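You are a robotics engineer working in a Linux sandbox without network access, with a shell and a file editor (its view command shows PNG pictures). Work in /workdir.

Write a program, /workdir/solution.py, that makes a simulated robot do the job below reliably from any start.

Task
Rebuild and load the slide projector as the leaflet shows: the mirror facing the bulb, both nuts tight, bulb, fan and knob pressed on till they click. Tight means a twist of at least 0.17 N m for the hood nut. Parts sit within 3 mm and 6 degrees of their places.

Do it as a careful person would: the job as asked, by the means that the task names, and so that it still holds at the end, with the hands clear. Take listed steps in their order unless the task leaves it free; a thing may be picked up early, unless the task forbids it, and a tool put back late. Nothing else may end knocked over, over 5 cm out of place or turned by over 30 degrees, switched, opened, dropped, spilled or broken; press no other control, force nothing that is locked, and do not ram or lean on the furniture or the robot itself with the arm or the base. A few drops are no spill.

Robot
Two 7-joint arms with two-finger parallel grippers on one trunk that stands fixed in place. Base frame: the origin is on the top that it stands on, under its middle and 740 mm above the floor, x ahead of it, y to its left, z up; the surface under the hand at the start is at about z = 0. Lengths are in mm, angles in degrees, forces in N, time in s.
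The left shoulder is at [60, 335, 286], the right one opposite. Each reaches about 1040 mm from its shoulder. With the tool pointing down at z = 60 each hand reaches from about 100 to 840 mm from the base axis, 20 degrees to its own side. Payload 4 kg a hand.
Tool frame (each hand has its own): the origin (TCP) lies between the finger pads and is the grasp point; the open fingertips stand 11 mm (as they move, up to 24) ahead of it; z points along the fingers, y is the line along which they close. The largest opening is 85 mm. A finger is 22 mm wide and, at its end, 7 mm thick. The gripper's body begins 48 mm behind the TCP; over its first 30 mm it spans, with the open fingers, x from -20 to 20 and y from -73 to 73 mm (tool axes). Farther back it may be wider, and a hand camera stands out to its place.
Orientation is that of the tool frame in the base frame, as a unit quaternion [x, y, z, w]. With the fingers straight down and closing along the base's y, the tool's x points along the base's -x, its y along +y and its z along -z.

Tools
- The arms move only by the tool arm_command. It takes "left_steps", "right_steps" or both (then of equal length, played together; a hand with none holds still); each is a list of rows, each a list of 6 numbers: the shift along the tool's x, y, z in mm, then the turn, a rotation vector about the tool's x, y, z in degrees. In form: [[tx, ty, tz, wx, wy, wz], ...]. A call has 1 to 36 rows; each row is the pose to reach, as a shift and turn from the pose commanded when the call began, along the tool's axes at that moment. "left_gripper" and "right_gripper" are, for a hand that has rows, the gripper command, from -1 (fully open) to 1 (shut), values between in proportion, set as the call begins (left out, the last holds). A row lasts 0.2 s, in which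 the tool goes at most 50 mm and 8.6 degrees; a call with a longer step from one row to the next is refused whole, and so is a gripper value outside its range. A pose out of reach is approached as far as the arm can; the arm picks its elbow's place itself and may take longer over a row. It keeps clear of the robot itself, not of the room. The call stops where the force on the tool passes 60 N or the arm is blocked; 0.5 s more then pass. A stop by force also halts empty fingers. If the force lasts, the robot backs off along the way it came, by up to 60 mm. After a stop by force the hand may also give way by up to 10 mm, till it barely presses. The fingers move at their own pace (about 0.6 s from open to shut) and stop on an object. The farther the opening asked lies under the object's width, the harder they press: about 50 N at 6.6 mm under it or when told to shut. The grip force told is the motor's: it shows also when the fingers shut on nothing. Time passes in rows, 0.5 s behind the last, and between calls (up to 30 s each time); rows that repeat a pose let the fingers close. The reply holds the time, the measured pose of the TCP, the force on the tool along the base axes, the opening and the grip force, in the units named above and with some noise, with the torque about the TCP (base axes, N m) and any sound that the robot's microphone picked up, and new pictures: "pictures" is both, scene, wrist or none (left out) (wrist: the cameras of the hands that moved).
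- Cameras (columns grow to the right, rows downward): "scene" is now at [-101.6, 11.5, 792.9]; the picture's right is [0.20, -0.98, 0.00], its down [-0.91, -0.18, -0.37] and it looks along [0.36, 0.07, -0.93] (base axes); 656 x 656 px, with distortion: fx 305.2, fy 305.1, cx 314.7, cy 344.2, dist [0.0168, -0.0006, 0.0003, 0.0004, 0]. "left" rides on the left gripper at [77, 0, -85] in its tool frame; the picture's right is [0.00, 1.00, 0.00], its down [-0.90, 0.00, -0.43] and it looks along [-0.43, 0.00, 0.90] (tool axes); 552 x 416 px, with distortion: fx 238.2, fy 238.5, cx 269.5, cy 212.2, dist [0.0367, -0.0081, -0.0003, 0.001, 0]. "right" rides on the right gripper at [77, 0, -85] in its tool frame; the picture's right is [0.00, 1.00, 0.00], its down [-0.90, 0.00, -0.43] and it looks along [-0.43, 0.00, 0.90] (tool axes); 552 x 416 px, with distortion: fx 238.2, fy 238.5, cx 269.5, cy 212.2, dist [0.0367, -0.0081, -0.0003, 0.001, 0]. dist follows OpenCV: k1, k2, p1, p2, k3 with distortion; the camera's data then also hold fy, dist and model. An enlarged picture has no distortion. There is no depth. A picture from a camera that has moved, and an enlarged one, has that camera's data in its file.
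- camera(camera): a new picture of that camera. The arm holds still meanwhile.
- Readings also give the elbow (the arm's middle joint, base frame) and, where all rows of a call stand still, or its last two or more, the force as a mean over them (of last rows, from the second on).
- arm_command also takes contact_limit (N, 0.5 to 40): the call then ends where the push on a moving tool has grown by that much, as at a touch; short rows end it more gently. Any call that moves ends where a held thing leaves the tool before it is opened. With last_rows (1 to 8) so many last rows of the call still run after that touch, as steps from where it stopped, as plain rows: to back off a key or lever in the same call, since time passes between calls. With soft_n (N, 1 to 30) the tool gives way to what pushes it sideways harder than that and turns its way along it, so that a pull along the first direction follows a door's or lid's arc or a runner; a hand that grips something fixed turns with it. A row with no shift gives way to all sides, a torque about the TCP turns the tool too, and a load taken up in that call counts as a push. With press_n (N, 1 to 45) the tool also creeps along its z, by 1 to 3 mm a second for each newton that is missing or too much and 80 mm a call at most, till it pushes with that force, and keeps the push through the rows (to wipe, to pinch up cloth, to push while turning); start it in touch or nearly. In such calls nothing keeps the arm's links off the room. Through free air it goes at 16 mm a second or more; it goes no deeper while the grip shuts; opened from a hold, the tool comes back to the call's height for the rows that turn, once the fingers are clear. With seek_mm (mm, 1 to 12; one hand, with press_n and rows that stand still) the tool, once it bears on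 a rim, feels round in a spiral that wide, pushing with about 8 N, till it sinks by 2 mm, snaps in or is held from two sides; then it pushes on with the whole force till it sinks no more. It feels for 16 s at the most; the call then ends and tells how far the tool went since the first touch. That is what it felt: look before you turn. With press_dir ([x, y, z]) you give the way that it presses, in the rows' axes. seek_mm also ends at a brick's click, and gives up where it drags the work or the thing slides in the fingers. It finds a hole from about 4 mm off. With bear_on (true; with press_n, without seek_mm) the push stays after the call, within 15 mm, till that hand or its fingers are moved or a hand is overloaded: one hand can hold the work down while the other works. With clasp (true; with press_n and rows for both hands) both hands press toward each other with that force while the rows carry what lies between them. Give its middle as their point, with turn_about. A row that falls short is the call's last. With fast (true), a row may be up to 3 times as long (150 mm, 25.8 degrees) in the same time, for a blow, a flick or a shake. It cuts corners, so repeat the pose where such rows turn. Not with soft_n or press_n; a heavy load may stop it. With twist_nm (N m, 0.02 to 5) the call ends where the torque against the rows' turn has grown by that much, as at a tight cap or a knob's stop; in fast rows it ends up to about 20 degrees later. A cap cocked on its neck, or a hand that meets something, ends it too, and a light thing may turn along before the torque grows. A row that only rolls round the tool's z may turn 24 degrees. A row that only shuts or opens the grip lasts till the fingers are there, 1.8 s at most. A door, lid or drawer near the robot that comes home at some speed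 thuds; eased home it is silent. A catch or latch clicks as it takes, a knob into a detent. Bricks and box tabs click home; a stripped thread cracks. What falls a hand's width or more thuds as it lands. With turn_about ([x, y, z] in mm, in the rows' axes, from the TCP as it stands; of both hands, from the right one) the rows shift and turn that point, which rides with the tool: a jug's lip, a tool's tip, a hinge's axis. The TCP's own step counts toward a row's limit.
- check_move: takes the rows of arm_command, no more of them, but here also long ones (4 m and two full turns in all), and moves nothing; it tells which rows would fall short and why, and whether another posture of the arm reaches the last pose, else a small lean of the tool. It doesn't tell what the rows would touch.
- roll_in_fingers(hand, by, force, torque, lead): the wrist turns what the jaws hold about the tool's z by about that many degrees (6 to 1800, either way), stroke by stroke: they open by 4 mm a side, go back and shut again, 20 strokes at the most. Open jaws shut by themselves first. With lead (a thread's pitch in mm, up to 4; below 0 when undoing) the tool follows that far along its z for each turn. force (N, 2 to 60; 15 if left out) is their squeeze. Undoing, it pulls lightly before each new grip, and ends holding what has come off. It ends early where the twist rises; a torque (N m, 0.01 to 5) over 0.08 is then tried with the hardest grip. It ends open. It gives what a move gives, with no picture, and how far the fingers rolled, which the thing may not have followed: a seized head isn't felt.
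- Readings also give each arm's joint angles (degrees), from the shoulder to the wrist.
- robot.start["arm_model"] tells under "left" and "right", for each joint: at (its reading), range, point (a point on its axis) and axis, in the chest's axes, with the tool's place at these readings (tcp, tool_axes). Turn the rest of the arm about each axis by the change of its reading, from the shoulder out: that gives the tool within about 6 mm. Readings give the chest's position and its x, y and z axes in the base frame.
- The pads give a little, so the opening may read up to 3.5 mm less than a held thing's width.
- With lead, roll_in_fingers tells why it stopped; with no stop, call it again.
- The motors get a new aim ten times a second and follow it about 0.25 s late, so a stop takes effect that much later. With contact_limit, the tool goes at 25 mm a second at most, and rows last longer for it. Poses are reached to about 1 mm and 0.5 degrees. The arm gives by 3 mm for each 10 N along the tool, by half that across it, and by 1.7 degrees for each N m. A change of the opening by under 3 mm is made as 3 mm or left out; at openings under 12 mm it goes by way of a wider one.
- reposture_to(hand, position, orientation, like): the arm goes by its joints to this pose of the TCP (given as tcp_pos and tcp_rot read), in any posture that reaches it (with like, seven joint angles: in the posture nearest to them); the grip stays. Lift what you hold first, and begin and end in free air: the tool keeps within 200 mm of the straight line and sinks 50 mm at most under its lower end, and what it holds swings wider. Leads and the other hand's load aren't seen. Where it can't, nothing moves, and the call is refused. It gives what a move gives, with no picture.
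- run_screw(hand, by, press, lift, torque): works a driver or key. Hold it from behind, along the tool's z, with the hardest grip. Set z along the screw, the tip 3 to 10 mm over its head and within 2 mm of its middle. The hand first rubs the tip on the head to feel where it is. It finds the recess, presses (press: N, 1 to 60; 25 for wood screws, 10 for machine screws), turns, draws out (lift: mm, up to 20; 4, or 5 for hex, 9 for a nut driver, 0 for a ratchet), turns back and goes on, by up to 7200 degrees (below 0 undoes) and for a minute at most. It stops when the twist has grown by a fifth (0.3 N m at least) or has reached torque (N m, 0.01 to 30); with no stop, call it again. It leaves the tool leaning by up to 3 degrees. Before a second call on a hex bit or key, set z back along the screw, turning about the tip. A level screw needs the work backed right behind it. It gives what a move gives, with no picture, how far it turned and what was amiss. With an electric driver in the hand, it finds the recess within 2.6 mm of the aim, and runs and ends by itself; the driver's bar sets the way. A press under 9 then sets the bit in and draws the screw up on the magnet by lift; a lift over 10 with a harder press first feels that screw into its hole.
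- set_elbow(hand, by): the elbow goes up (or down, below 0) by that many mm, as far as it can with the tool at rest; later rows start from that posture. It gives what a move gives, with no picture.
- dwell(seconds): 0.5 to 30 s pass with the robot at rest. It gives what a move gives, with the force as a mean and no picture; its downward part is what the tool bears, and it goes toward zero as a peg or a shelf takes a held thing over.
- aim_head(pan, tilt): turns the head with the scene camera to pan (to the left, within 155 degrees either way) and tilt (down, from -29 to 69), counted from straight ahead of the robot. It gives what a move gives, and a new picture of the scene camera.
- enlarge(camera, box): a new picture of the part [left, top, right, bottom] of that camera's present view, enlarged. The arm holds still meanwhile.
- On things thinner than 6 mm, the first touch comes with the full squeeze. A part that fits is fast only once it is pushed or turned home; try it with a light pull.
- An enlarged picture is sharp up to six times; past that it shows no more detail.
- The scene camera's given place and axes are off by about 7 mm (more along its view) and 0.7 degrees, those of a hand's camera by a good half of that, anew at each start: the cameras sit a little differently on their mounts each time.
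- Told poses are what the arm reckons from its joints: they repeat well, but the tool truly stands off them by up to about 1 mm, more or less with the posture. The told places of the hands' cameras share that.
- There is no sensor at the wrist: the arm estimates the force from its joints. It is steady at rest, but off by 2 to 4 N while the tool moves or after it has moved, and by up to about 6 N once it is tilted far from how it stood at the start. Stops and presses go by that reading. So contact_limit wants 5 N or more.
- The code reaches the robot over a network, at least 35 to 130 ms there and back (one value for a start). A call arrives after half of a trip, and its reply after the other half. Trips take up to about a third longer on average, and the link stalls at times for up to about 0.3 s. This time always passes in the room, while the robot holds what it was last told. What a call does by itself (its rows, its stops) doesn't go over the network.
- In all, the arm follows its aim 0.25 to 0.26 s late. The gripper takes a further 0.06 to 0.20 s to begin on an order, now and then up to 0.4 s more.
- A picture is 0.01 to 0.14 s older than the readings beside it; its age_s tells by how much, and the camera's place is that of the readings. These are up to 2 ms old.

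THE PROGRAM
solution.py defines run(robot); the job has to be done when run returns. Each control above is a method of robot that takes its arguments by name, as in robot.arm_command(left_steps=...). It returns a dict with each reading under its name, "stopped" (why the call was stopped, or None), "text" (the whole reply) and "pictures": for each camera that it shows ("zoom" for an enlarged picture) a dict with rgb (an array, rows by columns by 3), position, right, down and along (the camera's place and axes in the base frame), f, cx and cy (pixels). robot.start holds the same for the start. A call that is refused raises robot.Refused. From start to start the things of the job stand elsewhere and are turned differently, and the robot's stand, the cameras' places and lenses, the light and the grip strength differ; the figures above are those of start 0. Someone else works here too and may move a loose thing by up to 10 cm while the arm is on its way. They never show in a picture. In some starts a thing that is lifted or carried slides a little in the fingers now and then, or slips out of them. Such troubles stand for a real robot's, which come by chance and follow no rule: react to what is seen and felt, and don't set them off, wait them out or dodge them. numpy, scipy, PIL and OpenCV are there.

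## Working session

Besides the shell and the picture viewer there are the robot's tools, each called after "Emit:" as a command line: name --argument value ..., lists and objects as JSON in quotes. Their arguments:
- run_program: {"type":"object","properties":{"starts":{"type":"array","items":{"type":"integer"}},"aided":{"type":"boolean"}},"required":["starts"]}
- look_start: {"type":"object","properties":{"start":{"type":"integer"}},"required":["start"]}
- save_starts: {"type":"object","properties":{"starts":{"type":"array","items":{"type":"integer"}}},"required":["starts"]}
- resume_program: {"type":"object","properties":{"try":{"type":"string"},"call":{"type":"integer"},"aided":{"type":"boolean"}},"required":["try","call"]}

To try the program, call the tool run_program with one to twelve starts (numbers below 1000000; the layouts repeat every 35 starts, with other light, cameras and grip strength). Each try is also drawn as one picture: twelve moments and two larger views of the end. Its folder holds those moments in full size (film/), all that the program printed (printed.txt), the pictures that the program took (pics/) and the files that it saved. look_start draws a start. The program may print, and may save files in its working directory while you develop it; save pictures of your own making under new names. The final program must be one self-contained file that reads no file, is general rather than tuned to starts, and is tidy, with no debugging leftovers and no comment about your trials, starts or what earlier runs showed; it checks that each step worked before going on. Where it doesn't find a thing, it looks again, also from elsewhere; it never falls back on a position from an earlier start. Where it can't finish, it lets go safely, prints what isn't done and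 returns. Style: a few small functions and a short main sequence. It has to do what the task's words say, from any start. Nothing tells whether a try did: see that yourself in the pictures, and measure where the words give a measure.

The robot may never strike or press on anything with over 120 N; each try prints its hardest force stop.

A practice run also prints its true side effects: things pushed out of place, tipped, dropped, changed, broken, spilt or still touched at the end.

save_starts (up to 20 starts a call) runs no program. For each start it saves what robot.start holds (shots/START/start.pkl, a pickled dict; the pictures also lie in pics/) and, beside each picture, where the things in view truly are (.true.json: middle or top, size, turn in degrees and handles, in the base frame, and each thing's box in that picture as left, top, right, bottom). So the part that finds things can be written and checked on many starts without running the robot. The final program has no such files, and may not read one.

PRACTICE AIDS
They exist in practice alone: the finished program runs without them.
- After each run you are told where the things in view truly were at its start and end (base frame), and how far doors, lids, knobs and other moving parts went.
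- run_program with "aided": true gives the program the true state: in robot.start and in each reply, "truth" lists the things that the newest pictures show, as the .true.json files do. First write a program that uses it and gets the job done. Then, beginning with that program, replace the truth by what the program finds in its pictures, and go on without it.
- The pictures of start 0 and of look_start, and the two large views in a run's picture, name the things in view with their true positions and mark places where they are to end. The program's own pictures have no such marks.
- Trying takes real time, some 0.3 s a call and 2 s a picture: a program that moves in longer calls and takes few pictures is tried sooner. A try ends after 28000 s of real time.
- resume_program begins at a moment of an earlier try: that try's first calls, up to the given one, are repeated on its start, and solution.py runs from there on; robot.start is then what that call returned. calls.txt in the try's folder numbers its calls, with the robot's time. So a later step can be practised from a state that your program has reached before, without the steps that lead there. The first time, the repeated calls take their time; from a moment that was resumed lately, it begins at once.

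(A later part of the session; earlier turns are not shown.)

```bash
cd /workdir/src; cat e_arms.py
```

```text
# ---------------------------------------------------------------- the arms

class Arm:
    """One arm, with its gripper and its camera."""

    def __init__(self, robot, name, side):
        self.robot, self.name, self.side, self.eye, self.mat = robot, name, side, CAMERA, None
        self.rest = at([300, 600 * side, 400], down(180 + 48 * side))
        self.clicks = 0
        self.read(robot.start)

    def read(self, reply):
        position, rotation, self.opening, self.angles = (
            np.array(reply[f'{self.name}_{key}']) for key in ('tcp_pos', 'tcp_rot', 'opening', 'joint angles'))
        self.pose, self.reply = shift(*position), reply
        self.pose[:3, :3] = Rotation.from_quat(rotation).as_matrix()
        self.clicks += any(line.startswith('heard') and ('snap' in line or 'click' in line) for line in reply['text'].splitlines())

    def call(self, control, **arguments):
        try:
            self.read(getattr(self.robot, control)(**arguments))
        except self.robot.Refused as refusal:
            raise Trouble(f'{control} was refused: {refusal}')

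    def reposture(self, pose):
        self.call('reposture_to', hand=self.name, position=pose[:3, 3].tolist(), like=joints(self.side, pose).clip(-170, 170).tolist(),
                  orientation=Rotation.from_matrix(pose[:3, :3]).as_quat().tolist())

    def rows(self, rows, opening=None, **options):
        """Play rows. Gives the reason if they were stopped."""
        if opening is not None:
            options[f'{self.name}_gripper'] = float(np.clip(1 - opening / 42.5, -1, 1))
        self.call('arm_command', **{f'{self.name}_steps': np.array(rows).tolist()}, **options)
        if 'left the tool' in str(self.reply['stopped']):
            raise Trouble('it slipped out of the fingers')
        return self.reply['stopped']

    def move(self, *poses, step=45, **options):
        """Go through poses on straight lines. Gives the reason if the arm stopped on the way."""
        path = [self.pose]
        for pose in poses:
            start, way = path[-1], untwist(inv(path[-1]) @ pose)
            count = int(max(norm(way[:3]) / step, norm(way[3:]) / 8)) + 1
            path += [start @ twist(way * (i + 1) / count) for i in range(count)]
        for i in range(1, len(path), 35):
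            rows = [untwist(inv(self.pose) @ pose) for pose in path[i:i + 35]]
            if self.rows(rows + rows[-1:], **options):
                return self.reply['stopped']
            if self.off(path[i:i + 35][-1]) > 8:
                return 'it fell short'

    def off(self, pose):
        """How far the tool is from pose, in mm or degrees."""
        return abs(untwist(inv(pose) @ self.pose)).max()

    def reach(self, *poses, **options):
        """Like move, where nothing should be in the way."""
        reason = self.move(*poses, **options)
        if reason:
            raise Trouble(f'the {self.name} arm did not get there: {reason}')

    def creep(self, *poses):
        """Like reach, slowly, among things."""
        self.reach(*poses, step=8, contact_limit=10)

    def feel(self, pose, force, step=2):
        """Go toward pose in one call, till the push has grown by force. Tells whether it did."""
        return self.move(pose, step=max(step, norm(pose[:3, 3] - self.pose[:3, 3]) / 34), contact_limit=force)

    def seek(self, way):
        """Feel round for the hole under a part that bears on a rim, and push it in along way. Tells whether it sank."""
        return 'it sank' in str(self.rows([np.zeros(6)] * 2, press_n=11, seek_mm=4, press_dir=(way @ self.pose[:3, :3]).tolist()))

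    def grip(self, opening):
        self.rows([np.zeros(6)] * 3, opening)

    def raise_elbow(self):
        sag = UPPER_ARM * np.diff(np.cos(np.radians([self.angles[1], joints(self.side, self.pose)[1]])))[0]
        if sag > 25:
            self.call('set_elbow', hand=self.name, by=float(sag - 4))

    def route(self, goal, relief, points, step):
        """Poses that take points of the hand straight up, then low over all things to goal, or as near above it as is clear."""
        def clear(T):
            return T[2, 3] + max(15 - relief.clearance(apply(T, points), 15), 0)

        ends = [at([*T[:2, 3], clear(T)], T) for T in (self.pose, goal)]
        angles = np.array([joints(self.side, T)[4:] for T in ends])
        angles[0, 2] += 360 * round((self.angles[6] - angles[0, 2]) / 360)
        x, y, z = (np.array(ends)[:, :3, 3] - shoulder(self.side)).T
        count = 3 * int(max(1.15 * norm(np.diff([x, y, z])) / step, np.ptp(angles, axis=0).max() / 7)) + 4
        angles = np.linspace(*angles.clip([-90, 12, -170], [90, 114, 170]), count)
        heading, radius, z = np.linspace(*np.c_[np.arctan2(y, x), np.hypot(x, y), z], count).T
        sweep = np.linspace(-.5, .5, count) * min(np.ptp(heading), 2.5)
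        radius = np.maximum(radius * np.cos(sweep[0]) / np.cos(sweep), np.minimum(radius, 330))
        places, end = np.c_[radius * np.cos(heading), radius * np.sin(heading), z] + shoulder(self.side), ends[1][:3, 3]
        for _ in range(3):
            heights = maximum_filter1d([clear(tool_at(self.side, *pair)) for pair in zip(places, angles)], 7)
            places[:, 2] = np.minimum(np.maximum.accumulate(heights), np.maximum.accumulate(heights[::-1])[::-1])
            last = tool_at(self.side, end, angles[-1])
            end = end + [0, 0, clear(last) - last[2, 3]]
        path = [tool_at(self.side, *pair) for pair in (*zip(places[::3], angles[::3]), (end, angles[-1]))]
        return np.array_split([ends[0], *path], int(np.ptp(angles, axis=0).max() / 60) + 1)

    def swing(self, goal, relief, load=(), step=45, **options):
        """Follow the route to goal, piece by piece, since the elbow sinks aside as the wrist turns."""
        points = np.vstack([hand_points(int(max(self.opening, options.get('opening', 0)))), *load])
        for piece in self.route(goal, relief, points, step):
            self.raise_elbow()
            way = [self.pose, *piece]
            reason = self.move(*piece, step=step, **options)
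            if reason:
                self.move(*way[max(np.argmin([self.off(pose) for pose in way]) - 1, 0)::-1], step=step)
                raise Trouble(f'the {self.name} arm did not get there: {reason}')
        self.raise_elbow()

    def twisted(self, limit):
        """Whether the upper arm or the wrist has wound away from its usual posture by more than limit."""
        return abs(self.angles - joints(self.side, self.pose))[[2, 4, 5, 6]].max() > limit

    def park(self, relief):
        """Go to the resting place, into the usual posture; by the joints, from higher up, if there is no other way."""
        if self.off(self.rest) > 20:
            try:
                self.swing(self.rest, relief)
            except Trouble:
                self.move(at([*self.pose[:2, 3], 350], self.pose))
        if self.off(self.rest) > 20 or self.twisted(45):
            self.reposture(self.rest)

    def enlarge(self, box):
        return Picture(self.robot.enlarge(camera=self.name, box=[int(side) for side in box])['pictures']['zoom'], self)

    def look(self, points):
        """An enlarged picture that shows these points."""
        seen = apply(inv(self.pose @ self.eye), points)
        pixels = seen[:, :2] / np.maximum(seen[:, 2:], 1) * 238 + [270, 212]
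        size = np.array([552, 416])
        half = size / 2 * np.clip((np.ptp(pixels, axis=0) / size).max() + .08, .25, .8)
        middle = np.clip((pixels.min(0) + pixels.max(0)) / 2, half, size - half)
        return self.enlarge([*(middle - half), *(middle + half)])

    def strain(self, tool, opening, relief):
        """How awkward it is to lower the hand to this pose; infinite where it can't be done."""
        if abs(tool[2, 1]) > .6 or tool[2, 2] > -.35 or tool[2, 3] - abs(tool[2, 1]) * opening / 2 < 0:
            return np.inf
        own, hand = shoulder(self.side)[:2], np.linspace(*apply(tool, [[0, 0, -HAND], [0, 0, -90]])[:, :2], 10)
        links = np.r_[np.linspace(own, hand[0], 30), hand]
        room = min(norm(links - MAST, axis=1).min() - 85, norm(hand - own, axis=1).min() - 120,
                   norm(np.r_[links, links - 100 * tool[:2, 2]] - own * [1, -1], axis=1).min() - 125)
        if room < -25 or not 252 < norm(wrist(self.side, tool)) < 727:
            return np.inf
        points = apply(tool, hand_points(int(opening)))
        tight = sum(relief.clearance(points, margin) < -1.5 for margin in relief.MARGINS)
        if tight == len(relief.MARGINS):
            return np.inf
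        raised = shift(z=max(60, 30 - relief.clearance(points, 15))) @ tool
        spans = [norm(wrist(self.side, T)) for T in (tool, raised)]
        swivel, bend, roll = np.transpose([joints(self.side, T)[4:] for T in (tool, raised)])
        bent = (np.sin(np.radians(bend)) * np.cos(np.radians(swivel))).min()
        if max(spans) > 727 or bent < .1 or bend.max() > 114 or abs(roll).max() > 166:
            return np.inf
        lean = np.degrees(np.arccos(min(-tool[2, 2], 1)))
        return ((0, .5, 1.5, 4, 8)[tight] + lean / 40 + lean ** 2 / 900 + 12 * abs(tool[2, 1])
                + max(abs(roll[0]) - 100, 0) / 15 + abs(roll[0]) / 200 + 12 * max(.35 - bent, 0)
                + max(60 - room, 0) / 15 + max(-room, 0) / 2 + max(280 - min(spans), 0) / 30 + max(max(spans) - 680, 0) / 30)
```

```bash
cd /workdir; ls | head -100; cat x1.py; cat build.py; cat t51.py
```

```text
__pycache__
ba.py
bodyP.pkl
build.py
calib.pkl
devv.py
dm
e1.py
e2.py
e3.py
e4.py
e5.py
ed.py
eng.py
errs
fitbody.py
fitparts.py
gt.pkl
kin.py
leaf.py
lg
lib0.py
mkstates.py
mont.py
pics
qs
runs
shots
sm
solution.py
src
src_old
start0
t1.py
t10.py
t11.py
t12.py
t13.py
t14.py
t15.py
t16.py
t17.py
t18.py
t19.py
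t2.py
t20.py
t21.py
t22.py
t23.py
t24.py
t25.py
t26.py
t27.py
t28.py
t29.py
t3.py
t30.py
t31.py
t32.py
t33.py
t34.py
t35.py
t36.py
t37.py
t38.py
t39.py
t4.py
t40.py
t41.py
t42.py
t43.py
t44.py
t45.py
t46.py
t47.py
t48.py
t49.py
t5.py
t50.py
t51.py
t6.py
t7.py
t8.py
t9.py
tmp
views2.pkl
x1.py
x2.py
x3.py
x4.py
x5.py
RESUME = None
DROPS = 0
_Fitter = Fitter
class Fitter(_Fitter):
    def __init__(self, robot):
        super().__init__(Spy(robot)); _N['bench'] = self
        self.dice = np.random.default_rng(int(abs(robot.start['left_tcp_pos'][0]) * 10 + abs(robot.start['right_tcp_pos'][1]) * 1000)); self.dropped = set()

    def get_ready(self):
        if RESUME: return restore(self, pickle.load(open(RESUME, 'rb')))
        super().get_ready(); checkpoint(self, 'ready')

    def bring_home(self, part, doubtful=()):
        n = _N['calls']
        super().bring_home(part, doubtful)
        if _N['calls'] > n: checkpoint(self, part.name.replace(' ', '_'))

    def insert(self, arm, grip, part, seat, spin):
        if self.dice.random() < DROPS and part not in self.dropped:
            self.dropped.add(part)
            a, b = arm.pose, seat.pose(seat.depth + 39) @ spin @ inv(part.local); u = self.dice.uniform(.05, 1)
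            self.go(arm, at(a[:3, 3] * (1 - u) + b[:3, 3] * u, a if u < .5 else b))
            arm.grip(min(grip.width + 20, 85)); arm.grip(0); log('DROP', part.name, u, part.pose)
            raise Trouble('it slipped out of the fingers (practice)')
        return super().insert(arm, grip, part, seat, spin)

_run = run
def run(robot):
    try: _run(robot)
    except Exception:
        log(traceback.format_exc()); checkpoint(_N['bench'], 'crash'); raise
    log('==== end', 'call', _N['calls'], 'cpu', time.process_time())
import sys,glob,re
# build.py final | build.py dev [extra.py]
src=''.join(open(f).read() for f in sorted(glob.glob('/workdir/src/[a-y]_*.py')))
if sys.argv[1]=='final':
    src=''.join(l for l in src.splitlines(True) if not l.rstrip().endswith('#dev'))
else:
    src+=open('/workdir/src/z_dev.py').read()
    for f in sys.argv[2:]: src+='\n\n'+open(f).read()
open('/workdir/solution.py','w').write(src)
compile(src,'solution.py','exec'); print(len(src.splitlines()),'lines')
from t12 import *
b,t=layout(17); p=t.bulb
t.fan.put(t.seats[t.fan].pose(),t.body)
relief=t.relief([p])
for gi,g in enumerate(p.grips):
  for sp in p.spins:
    tool=p.pose@sp@g.tool
    if abs(tool[2,1])>.05 or tool[2,2]>-.35: continue
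    pts=apply(tool,hand_points(int(g.opening(WIDE)))); h=pts[:,2]-relief.under(pts,0); worst=apply(inv(tool),pts[h.argmin()])
    out=[]
    for arm in b.arms:
        own, hand = shoulder(arm.side)[:2], np.linspace(*apply(tool, [[0, 0, -HAND], [0, 0, -90]])[:, :2], 10)
        links = np.r_[np.linspace(own, hand[0], 30), hand]
        room = (norm(links - MAST, axis=1).min() - 85, norm(hand - own, axis=1).min() - 120, norm(np.r_[links, links - 100 * tool[:2, 2]] - own * [1, -1], axis=1).min() - 125)
        out+=[arm.name[0],int(min(room)),int(norm(wrist(arm.side,tool))),joints(arm.side,tool)[4:].round().astype(int)]
    print(gi,'z',tool[:3,2].round(1),'clear',h.min().round(),worst.round(),*out)
```

```bash
cd /workdir/src; cat f_job.py g_main.py
```

```text
# ---------------------------------------------------------------- looking

NUDGES = [shift(*nudge) for nudge in [(0, 0), *3.6 * circle(6), *2 * circle(6)[:, ::-1]]]


class Lookout:
    """The two arms, moving their cameras over the table."""

    def __init__(self, robot):
        self.arms, self.table = (Arm(robot, 'left', 1), Arm(robot, 'right', -1)), Table()

    def load(self, arm):
        return [thing for thing in self.table.known() if thing.base is arm]

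    def go(self, arm, goal, **options):
        """Swing one arm to goal, or as near above it as is clear, with the other one out of its way."""
        relief = self.table.relief(self.arms)
        for each in self.arms:
            if each is not arm or arm.twisted(110) and not self.load(arm):
                each.park(relief)
        load = [apply(part.local, np.r_[part.shape.corners, part.shape.scatter(600)[0]]) for part in self.load(arm)]
        arm.swing(goal, relief, load, min([45] + [part.pace for part in self.load(arm)]), **options)

    def survey(self):
        """Pictures of the whole table from both hands, from slightly different places each time."""
        pictures = []
        for arm in self.arms:
            own = []
            for x, y, yaw in ((380, 450, 90), (380, 30, 90), (330, 200, 0)):
                tool = down(180 + yaw * arm.side, 9)
                eye = [x, y * arm.side, 500] + RANDOM.uniform(-25, 25, 3) * [1, 1, 0]
                self.go(arm, at(eye - apply(tool, CAMERA[:3, 3]), tool), opening=85)
                own += [arm.enlarge([left, 0, left + 331, 250]) for left in (0, 221)]
            if arm.mat is None:
                arm.mat = mat_tone(own)
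            pictures += own
        return pictures

    def views(self, arm, point, distance, turns, tilts, relief):
        """Reachable poses from which the camera sees point above the fingers, each with its strain."""
        way, found = point - shoulder(arm.side), []
        for turned, tilt in itertools.product(turns, tilts):
            tool = down(np.degrees(np.arctan2(way[1], way[0])) + 180 + turned, tilt)
            tool = at(point - apply(tool @ CAMERA, [0, -.34 * distance, .94 * distance]), tool)
            strain = arm.strain(tool, 85, relief)
            if strain < np.inf and relief.clearance(apply(tool, hand_points(85)), 15) > 15:
                sight = np.linspace(point, apply(tool, CAMERA[:3, 3]), 60)[5:]
                found.append((strain + 5 * (relief.clearance(sight, 0) < 0), tool))
        return found

    def look_round(self, point, distance, but=()):
        """Pictures of what lies round a point, from three sides."""
        relief = self.table.relief([*self.arms, *but])
        choices = {arm: self.views(arm, point, distance, range(-120, 121, 30), (-30, -15, 0, 15, 30), relief) for arm in self.arms}
        arm = max(choices, key=lambda arm: sum(1 / 9 + (strain < 6) for strain, _ in choices[arm]) + 6 * (arm.off(arm.rest) > 20))
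        if len(choices[arm]) < 3:
            return self.look_round(point, distance + 50, but) if distance < 420 else self.survey()
        pictures, seen = [], [np.array([0, 0, -9])]
        for _ in range(3):
            _, tool = max(choices[arm], key=lambda view: min(.7, *(norm(view[1][:3, 2] - way) for way in seen))
                          - view[0] / 25 - arm.off(view[1]) / 1000)
            self.go(arm, tool, opening=85)
            pictures.append(arm.enlarge([104, 0, 435, 250]))
            seen.append(tool[:3, 2])
        return pictures

    def calibrate(self, arm):
        """Find how the camera sits on its hand, from views all round the projector's body. Tells whether that worked."""
        body, pictures, relief = self.table.body, [], self.table.relief([])
        for turned, distance, tilt in ((-100, 400, 10), (-100, 250, -10), (0, 330, 25), (0, 250, 0), (100, 250, 10), (100, 400, -10)):
            views = self.views(arm, apply(body.pose, [0, 0, 50]), distance, [turned], [tilt, -tilt, tilt + 15, tilt - 15], relief)
            for _, tool in views[:1]:
                self.go(arm, tool)
                pictures.append(arm.enlarge([104, 0, 435, 250]))
        share, eye, pose = best(fit_camera(body.pose @ flip, pictures) for flip in EITHER_WAY)
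        log('calibrate', arm.name, len(pictures), share, untwist(inv(CAMERA) @ eye), pose)  #dev
        if share > .45 and len(pictures) > 2:
            arm.eye = eye
            body.put(pose)
        return arm.eye is eye

    def get_ready(self):
        """Calibrate the cameras and find all things."""
        table = self.table
        for arm in self.arms:
            arm.reposture(arm.rest)
        for _ in range(3):
            pictures = self.survey()
            table.measure_mat(pictures)
            for thing in (table.body, table.leaflet):
                thing.put(table.find(thing, pictures)[1])
            if all(self.calibrate(arm) for arm in self.arms[::-1]):
                break
        else:
            raise Trouble('the projector is not clearly seen')
        table.take_stock(pictures, table.loose[1:])
        for thing in table.loose:
            if thing.local is None:
                self.locate(thing, pictures, needed=bool(thing.grips) or thing in table.racks)
        for thing in (table.mirror, table.hood):
            self.locate(thing, trust=0)

    def locate(self, thing, overview=None, trust=TRUST, needed=True):
        """Find a thing anew, by a close look where it should be or where a look at the whole table shows it."""
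        aim, distance = None if thing.local is None else thing.middle, 230 + np.ptp(thing.shape.corners) / 2
        for least in (.8, .7, .7, .6, .5):
            pictures = self.look_round(aim, distance, [thing]) if aim is not None else overview or self.survey()
            merit, pose = self.table.find(thing, pictures, bool(thing.grips))
            seen, overview = apply(pose, thing.shape.corners.mean(0)), None
            away = np.inf if aim is None else norm(seen - aim)
            log('locate', thing.name, merit, away, pose, pictures=pictures, shape=thing.shape, pose=pose)  #dev
            if away < 90 and self.table.accept(thing, merit, pose, pictures, least, trust):
                return
            aim = seen if merit > .55 or merit > .3 and away > 15 else None
        if needed:
            raise Trouble(f'the {thing.name} is not to be seen', thing)

    def refit(self, thing, picture):
        """Correct the pose of a thing by a picture from close by."""
        self.table.expect([picture], [thing])
        shape = self.table.figure(thing)
        merit, pose = best(judge(shape, nudge @ thing.pose, [picture], [4, 4, .5, .1, .1, 6], (6, 4, 3, 2, 1.5, 1)) for nudge in NUDGES[:7])
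        log('refit', thing.name, merit, pose[:3, 3] - thing.pose[:3, 3], untwist(pose @ inv(thing.pose))[3:], picture=picture, shape=shape, pose=pose)  #dev
        if merit < .5:
            raise Trouble(f'the {thing.name} is not where it was', thing)
        thing.put(pose, thing.base)

    def pin(self, thing, pictures):
        """Correct the pose of the body, the magazine or a rack by close pictures, first with all that is joined to it."""
        root = thing.base or thing
        self.table.expect(pictures, [root])
        start, figure = at([*root.pose[:2, 3], 0], root.pose), self.table.figure(root)
        fits = [level(figure, start @ nudge, pictures) for nudge in NUDGES]
        merit, pose = best((share - norm((pose - start)[:3, 3]) / 30, pose) for share, pose in fits)
        log('there', root.name, merit, untwist(inv(start) @ pose)[[0, 1, 2, 5]])  #dev
        if merit < .25:
            raise Trouble(f'the {root.name} is not where it was', root)
        root.put(pose)
        if thing.base:
            thing.local = min(self.table.seats[thing].local @ EITHER_WAY, key=lambda way: norm(way - thing.local))
        for picture in pictures:
            picture.expect([other.shape.moved(other.pose) for other in self.table.known() if other is not thing])
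        share, pose = level(thing.shape, thing.pose, pictures)
        log('pin', thing.name, share, untwist(inv(thing.pose) @ pose)[[0, 1, 2, 5]], pictures=pictures, shape=thing.shape, pose=pose)  #dev
        thing.put(pose, thing.base)

    def sight(self, arm, grip, part, base=None):
        """See how the part sits in the fingers, where it may have slid or turned, and where base stands."""
        if not grip.holds(arm.opening):
            raise Trouble('it slipped out of the fingers')
        picture = arm.enlarge([117, 105, 422, 335])
        self.table.expect([picture], [part])
        merit, pose = fit_held(part, arm.pose @ shift(z=fingertip(grip.width) - 5), picture)
        log('held', part.name, merit, untwist(inv(arm.pose) @ pose @ inv(part.local)), picture=picture, shape=part.shape, pose=pose)  #dev
        if merit < .38:
            raise Trouble('it does not show in the fingers')
        part.put(pose, arm)
        truth(part, arm)  #dev
        if base:
            self.pin(base, [picture])

    def inspect(self, arm, part):
        """See that a part just let go is in its seat."""
        self.go(arm, shift(z=25) @ arm.pose)
        picture = arm.enlarge([117, 80, 422, 310])
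        self.table.expect([picture], [part])
        merit, _ = judge(part.shape, part.pose, [picture], [1, 1, 1, .5, .5, .5], (2, 1.5, 1, .7))
        log('inspect', part.name, merit, (_ - part.pose)[:3, 3], picture=picture, shape=part.shape, pose=_)  #dev
        truth(part, arm)  #dev
        if merit < .5:
            raise Trouble(f'the {part.name} does not show in its place', self.table.body)


def fit_held(part, pads, picture):
    """The merit and the pose of the best match for a part between the pads, looking farther afield if need be."""
    def fit(x, z, turned, doubt):
        start = twist([x, 0, z, 0, turned, 0]) @ held
        step, share = align(part.shape, [picture], lambda step, picture: picture.view @ pads @ twist(step) @ start,
                            [1.5, .5, 1.5, 1, 3, 1], (2, 1.5, 1, .7))
        pose, change = pads @ twist(step) @ start, untwist(twist(step) @ start @ inv(held))
        doubt += norm(change / np.repeat([80, 250], 3))
        return share + likeness(part.shape, pose[None], [picture], 300, True)[0] / 2 - doubt, pose

    held = inv(pads) @ part.pose
    fits = [fit(*-pads[2, [0, 2]] * slid, turned, .1 * bool(turned)) for slid in (0, 2.5, 5, 8, 11) for turned in (0, 6, -6, 13, -13)]
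    if best(fits)[0] < .85:
        fits += [fit(*change, .15) for change in RANDOM.normal(size=(200, 3)) * [6, 6, 18]]
    return best(fits)


def fit_camera(pose, pictures):
    """The share of edges found, the camera's pose on its hand and the body's pose that explain pictures of the body."""
    eye = CAMERA
    for shape, reaches in ((BASE + FITTINGS, (20, 14, 10, 7, 5, 3)), (FITTINGS, (3, 2, 1.5, 1.2, 1.2))):
        x, share = align(shape, pictures, lambda x, picture: inv(picture.tool @ eye @ twist(x[:6])) @ pose @ twist([*x[6:9], 0, 0, x[9]]),
                         [3, 3, 10, .5, .5, .5, 10, 10, 1, 3], reaches)
        eye, pose = eye @ twist(x[:6]), pose @ twist([*x[6:9], 0, 0, x[9]])
    return share, eye, pose


# ---------------------------------------------------------------- taking and placing

DETOUR, HOPELESS = 5, 60
PUSHES = grips(0, 20, (0, 22), (0, 15, -15), range(0, 360, 30)) + grips(0, 5, (0, 22), (90, -90), range(0, 360, 30))


class Fitter(Lookout):
    """The two arms, putting parts in their seats."""

    def __init__(self, robot):
        super().__init__(robot)
        self.misses, self.source = Counter(), None

    def strains(self, part, pose, relief, spare):
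        """For each arm, grip and spin, the strain of holding the part at pose with the fingers open by spare."""
        return np.array([[[arm.strain(pose @ spin @ grip.tool, grip.opening(spare), relief) for spin in part.spins]
                          for grip in part.grips] for arm in self.arms])

    def plan(self, part):
        """The first leg of a part's easiest way to its seat, if there is one: arm, grip, seat to go to and the spin at both ends."""
        relief, home = self.table.relief([part]), self.table.seats[part]
        seats, gaps = [home], [home.short] if home.upright else [home.short, home.entry]
        costs = np.array([[grip.cost + 3 * self.misses[arm, grip] ** 2 for grip in part.grips] for arm in self.arms])
        first = self.strains(part, part.pose, relief, WIDE) + costs[..., None]
        onward = np.max([self.strains(part, home.pose(gap), relief, LOOSE) for gap in gaps], 0, keepdims=True)
        if first.min() < HOPELESS and (first.min(2) + onward[0].min(2)).min() > DETOUR + 5:
            seats += self.table.stops(part, relief)
            there = np.array([self.strains(part, stop.pose(), relief, WIDE) for stop in seats[1:]]).reshape(-1, *first.shape)
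            for _ in range(3):
                further = (there.min(3) + costs + onward.min((0, 3))).min((1, 2))
                onward = np.r_[onward[:1], there + DETOUR + further[:, None, None, None]]
        total = first.min(2) + onward.min(3)
        seat, arm, grip = np.unravel_index(total.argmin(), total.shape)
        log('plan', part.name, total.min(), first[arm, grip].min(), self.arms[arm].name, grip, seat and (getattr(seats[seat].base, 'name', ''), untwist(seats[seat].pose()).round()))  #dev
        if total.min() < HOPELESS:
            return (self.arms[arm], part.grips[grip], seats[seat],
                    part.spins[first[arm, grip].argmin()], part.spins[onward[seat, arm, grip].argmin()])

    def take(self, arm, grip, part, spin):
        """Look closely at a part, and pick it up."""
        self.go(arm, part.pose @ spin @ grip.tool @ shift(z=-100), opening=grip.opening(WIDE))
        root = part.base if part.base in self.table.racks else part
        self.refit(root, arm.look(apply(root.pose, self.table.figure(root).corners)))
        tool = part.pose @ spin @ grip.tool
        start = tool @ shift(*tool[2, :3] * [25, 0, 25])
        self.go(arm, start)
        arm.creep(start)
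        if arm.feel(tool, 8, 5) and arm.off(tool) > 3:
            raise Trouble(f'the fingers met something beside the {part.name}', root)
        arm.grip(0)
        if not grip.holds(arm.opening):
            raise Trouble(f'the {part.name} is not in the fingers', root)
        seat, base, pose = self.table.seats[part], part.base, part.pose
        held, self.source = inv(arm.pose) @ pose @ spin, arm.pose
        part.base, part.local = arm, shift(y=-(held @ grip.tool)[1, 3]) @ held
        if arm.feel((shift(*seat.way * seat.entry) if base is seat.base else shift(z=30)) @ arm.pose, 14, 3):
            part.fast = True
            arm.move(self.source)
            self.let_go(arm, part, grip.opening(LOOSE), pose, base)
            raise Trouble(f'the {part.name} is stuck', self.table.body)

    def insert(self, arm, grip, part, seat, spin):
        """Bring the held part to a seat by sight and lead it in, feeling round where it lands on a rim."""
        def tool(gap, aside=0):
            return seat.pose(gap) @ spin @ inv(part.local) @ shift(x=aside)

        entry, clicks = seat.entry, arm.clicks
        self.go(arm, shift(z=35) @ tool(entry))
        self.sight(arm, grip, part, seat.base)
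        for aside in (0, 1.3, -1.3):
            turned = norm(untwist(grip.tool @ part.local)[3:])
            if turned > 10 and arm.strain(tool(seat.short), grip.opening(LOOSE), self.table.relief([part])) == np.inf:
                raise Trouble('it has turned too far in the fingers')
            arm.creep(shift(z=10) @ tool(entry))
            self.sight(arm, grip, part, seat.base)
            arm.creep(tool(entry, aside))
            arm.feel(tool(seat.short - seat.force, aside), seat.force)
            sank = seat.gap(part.pose) < seat.entered - 1 or arm.seek(-seat.way)
            gap, part.fast = seat.gap(part.pose), seat.finish == 'click' and arm.clicks > clicks
            log('gap', part.name, gap, (inv(seat.pose()) @ part.pose)[:3, 3], part.fast)  #dev
            entered = seat.short - 7 < gap < (seat.entered if sank else seat.short + 2) and norm((part.pose - seat.pose(gap))[:3, 3]) < 6
            if part.fast or entered or arm.feel(shift(*seat.way * (entry - gap)) @ arm.pose, 14, 5):
                return self.let_go(arm, part, grip.opening(LOOSE), seat.landing(gap), seat.base)
        raise Trouble(f'the {part.name} does not go in', *filter(None, [seat.base]))

    def let_go(self, arm, part, opening, pose, base=None):
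        part.put(pose, base)
        arm.grip(opening)
        arm.reach(shift(z=45) @ arm.pose, step=8)

    def carry(self, part):
        """Take a part to its seat, or to a stop on its way there."""
        leg = self.plan(part)
        if leg is None:
            return self.drag(part)
        arm, grip, seat, spin, last_spin = leg
        self.misses[arm, grip] += 1
        self.take(arm, grip, part, spin)
        self.insert(arm, grip, part, seat, last_spin)
        self.misses[arm, grip] -= 1
        if seat.base is None:
            self.locate(part)
        elif seat.holds(part) and not part.fast:
            self.inspect(arm, part)

    def easiest(self, part, frame, ways):
        """The arm and the pose of its tool for the least awkward of these grips, which are given in a frame on the part."""
        relief = self.table.relief([part])
        costs = {arm: (arm.off(arm.rest) < 20) + 4 * self.misses[arm, part] ** 2 for arm in self.arms}
        options = [(arm.strain(frame @ grip.tool, grip.opening(WIDE), relief) + costs[arm], arm, frame @ grip.tool)
                   for arm in self.arms for grip in ways]
        strain, arm, tool = min(options, key=lambda option: option[0])
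        if strain == np.inf:
            raise Trouble(f'the {part.name} is out of reach', self.table.body)
        return arm, tool

    def drag(self, part):
        """Draw a loose part that can't be taken where it lies to a better spot close by, with shut fingers on its top."""
        def awkward(way):
            blocked = min(relief.clearance(points + way[:3, 3] * share, 0) for share in (.3, .6, 1)) < -2
            strain = self.strains(part, way @ part.pose, relief, WIDE).min() + arm.strain(way @ tool, 0, relief)
            return 100 * blocked + min(strain, HOPELESS) - relief.room(apply(way, points)).min() / 10 + RANDOM.uniform(0, 8)

        self.misses.clear()
        if part.base is not None:
            raise Trouble(f'the {part.name} is out of reach', self.table.body)
        relief, points = self.table.relief([part]), apply(part.pose, part.shape.scatter(400)[0])
        top = max(points, key=lambda point: point[2] - norm((point - part.middle)[:2]) / 3)
        arm, tool = self.easiest(part, at(top), grips(0, 5, (0, 22), LEANS, range(0, 360, 30)))
        way = min((shift(*way) for way in 45 * circle(12)), key=awkward)
        log('drag', part.name, arm.name, tool, way)  #dev
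        self.go(arm, shift(z=15) @ tool, opening=0)
        arm.feel(shift(z=-15) @ tool, 6)
        arm.move(way @ arm.pose, step=3, press_n=6, press_dir=(-arm.pose[2, :3]).tolist())
        arm.reach(shift(z=60) @ arm.pose, step=8)
        self.locate(part)

    def press(self, part):
        """Push a part home with shut fingers, harder each time till it clicks or is there."""
        seat = self.table.seats[part]
        arm, tool = self.easiest(part, part.pose @ shift(z=part.shape.corners[:, 2].max()), PUSHES)
        self.misses[arm, part] += 1
        before, clicks, start = seat.gap(part.pose), arm.clicks, shift(*seat.way * 16) @ tool
        self.go(arm, start, opening=0)
        arm.creep(start)
        for force, step in ((16, 2), (30, 2), (40, 5))[:3 if seat.finish else 1] if seat.upright else ((8, 2), (13, 2)):
            arm.feel(shift(*seat.way * -(before + force)) @ tool, force, step)
            gap = before + (arm.pose - tool)[:3, 3] @ seat.way
            log('press', force, gap, arm.clicks - clicks)  #dev
            if arm.clicks > clicks or gap < 1.5 and seat.finish != 'click':
                break
        part.fast = arm.clicks > clicks or abs(gap) < 2 and seat.finish != 'click'
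        part.put(seat.pose(gap * (gap > 2 and not part.fast)), seat.base)
        arm.reach(start, shift(z=15) @ start, step=10)
        if gap < -5 or not seat.holds(part):
            raise Trouble(f'the {part.name} does not go home', self.table.body)

    def tighten(self, nut):
        """Run a nut down its stud till it is tight."""
        seat = self.table.seats[nut]
        arm, tool = self.easiest(nut, nut.pose, grips(24.5, 11, (4.5, 30), [0], range(0, 360, 15)))
        self.go(arm, shift(z=15) @ tool, opening=34)
        arm.creep(shift(z=15) @ tool, tool)
        for _ in range(5):
            arm.call('roll_in_fingers', hand=arm.name, by=1800, force=15, torque=.24, lead=1)
            if arm.reply['stopped']:
                break
        gap = seat.gap(nut.pose) + (arm.pose - tool)[2, 3]
        log('tighten', gap, arm.reply['stopped'])  #dev
        nut.fast = 'torque asked' in str(arm.reply['stopped']) and gap < 3
        nut.put(seat.pose(0 if nut.fast else max(gap, 0)), seat.base)
        arm.reach(shift(z=30) @ arm.pose, step=8)
        if not nut.fast:
            raise Trouble(f'the {nut.name} is not tight')

    def free_hands(self):
        """Set down what a hand still holds where it came from, and raise both hands."""
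        for arm in self.arms:
            for part in self.load(arm):
                if arm.opening > 1:
                    with suppress(Trouble):
                        self.go(arm, self.source)
                    with suppress(Trouble):
                        arm.feel(at([*arm.pose[:2, 3], 0], arm.pose), 8)
                part.put(shift(z=-self.table.relief([part]).clearance(apply(part.pose, part.shape.corners), 0)) @ part.pose)
            if arm.off(arm.rest) > 20:
                arm.grip(min(max(arm.opening + 7, 12.5), 85))
                arm.move(shift(z=np.clip(220 - arm.pose[2, 3], 1, 150)) @ arm.pose, step=15)

    def install(self, *parts):
        for part in parts:
            self.bring_home(part)

    def bring_home(self, part, doubtful=()):
        """Bring a part into its seat for good, looking again and trying anew after each mishap."""
        seat, presses = self.table.seats[part], 0
        for _ in range(20):
            try:
                if doubtful:
                    self.free_hands()
                    for thing in dict.fromkeys(doubtful):
                        self.locate(thing)
                    doubtful = ()
                if seat.holds(part):
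                    return
                if part.base is not seat.base or presses == 2:
                    presses = 0
                    self.carry(part)
                elif seat.finish == 'twist':
                    self.tighten(part)
                else:
                    presses += 1
                    self.press(part)
            except Trouble as trouble:
                print(f'{part.name}: {trouble}')
                log('trouble', part.name, trouble, [thing.name for thing in trouble.things])  #dev
                doubtful = *trouble.things, part
        raise Trouble(f'the {part.name} is not in its place')

    def review(self, *parts):
        """Look over parts that were put in, and put right what has come out or stands the wrong way round."""
        for _ in range(2):
            pictures = self.look_round(np.mean([part.middle for part in parts], 0), 280)
            with suppress(Trouble):
                self.pin(self.table.seats[parts[-1]].base, pictures)
            doubtful = [part for part in parts if not self.table.confirm(part, pictures)]
            log('review', [part.name for part in doubtful], pictures=pictures)  #dev
            if not doubtful:
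                return
            for part in doubtful:
                self.bring_home(part, [self.table.body, part])

    def stand_down(self):
        with suppress(Trouble):
            self.free_hands()
        for arm in self.arms:
            with suppress(Trouble):
                arm.park(self.table.relief(self.arms))


# ---------------------------------------------------------------- the job

def rebuild(fitter):
    """The leaflet's steps, in their order."""
    table = fitter.table
    fitter.install(table.fan, table.bulb, table.mirror)
    fitter.review(table.mirror)
    fitter.install(*table.optics)
    fitter.review(*table.optics)
    fitter.install(table.hood, *table.nuts, table.knob, table.lens, table.magazine, *table.slides)
    fitter.review(table.magazine, *table.slides)
    fitter.review(table.knob, table.lens)


def run(robot):
    fitter = Fitter(robot)
    try:
        fitter.get_ready()
        rebuild(fitter)
    except Trouble as trouble:
        left = [part.name for part, seat in fitter.table.seats.items() if not seat.holds(part)]
        print(f'Stopped, as {trouble}. Not done: {", ".join(left)}.')
    fitter.stand_down()
```

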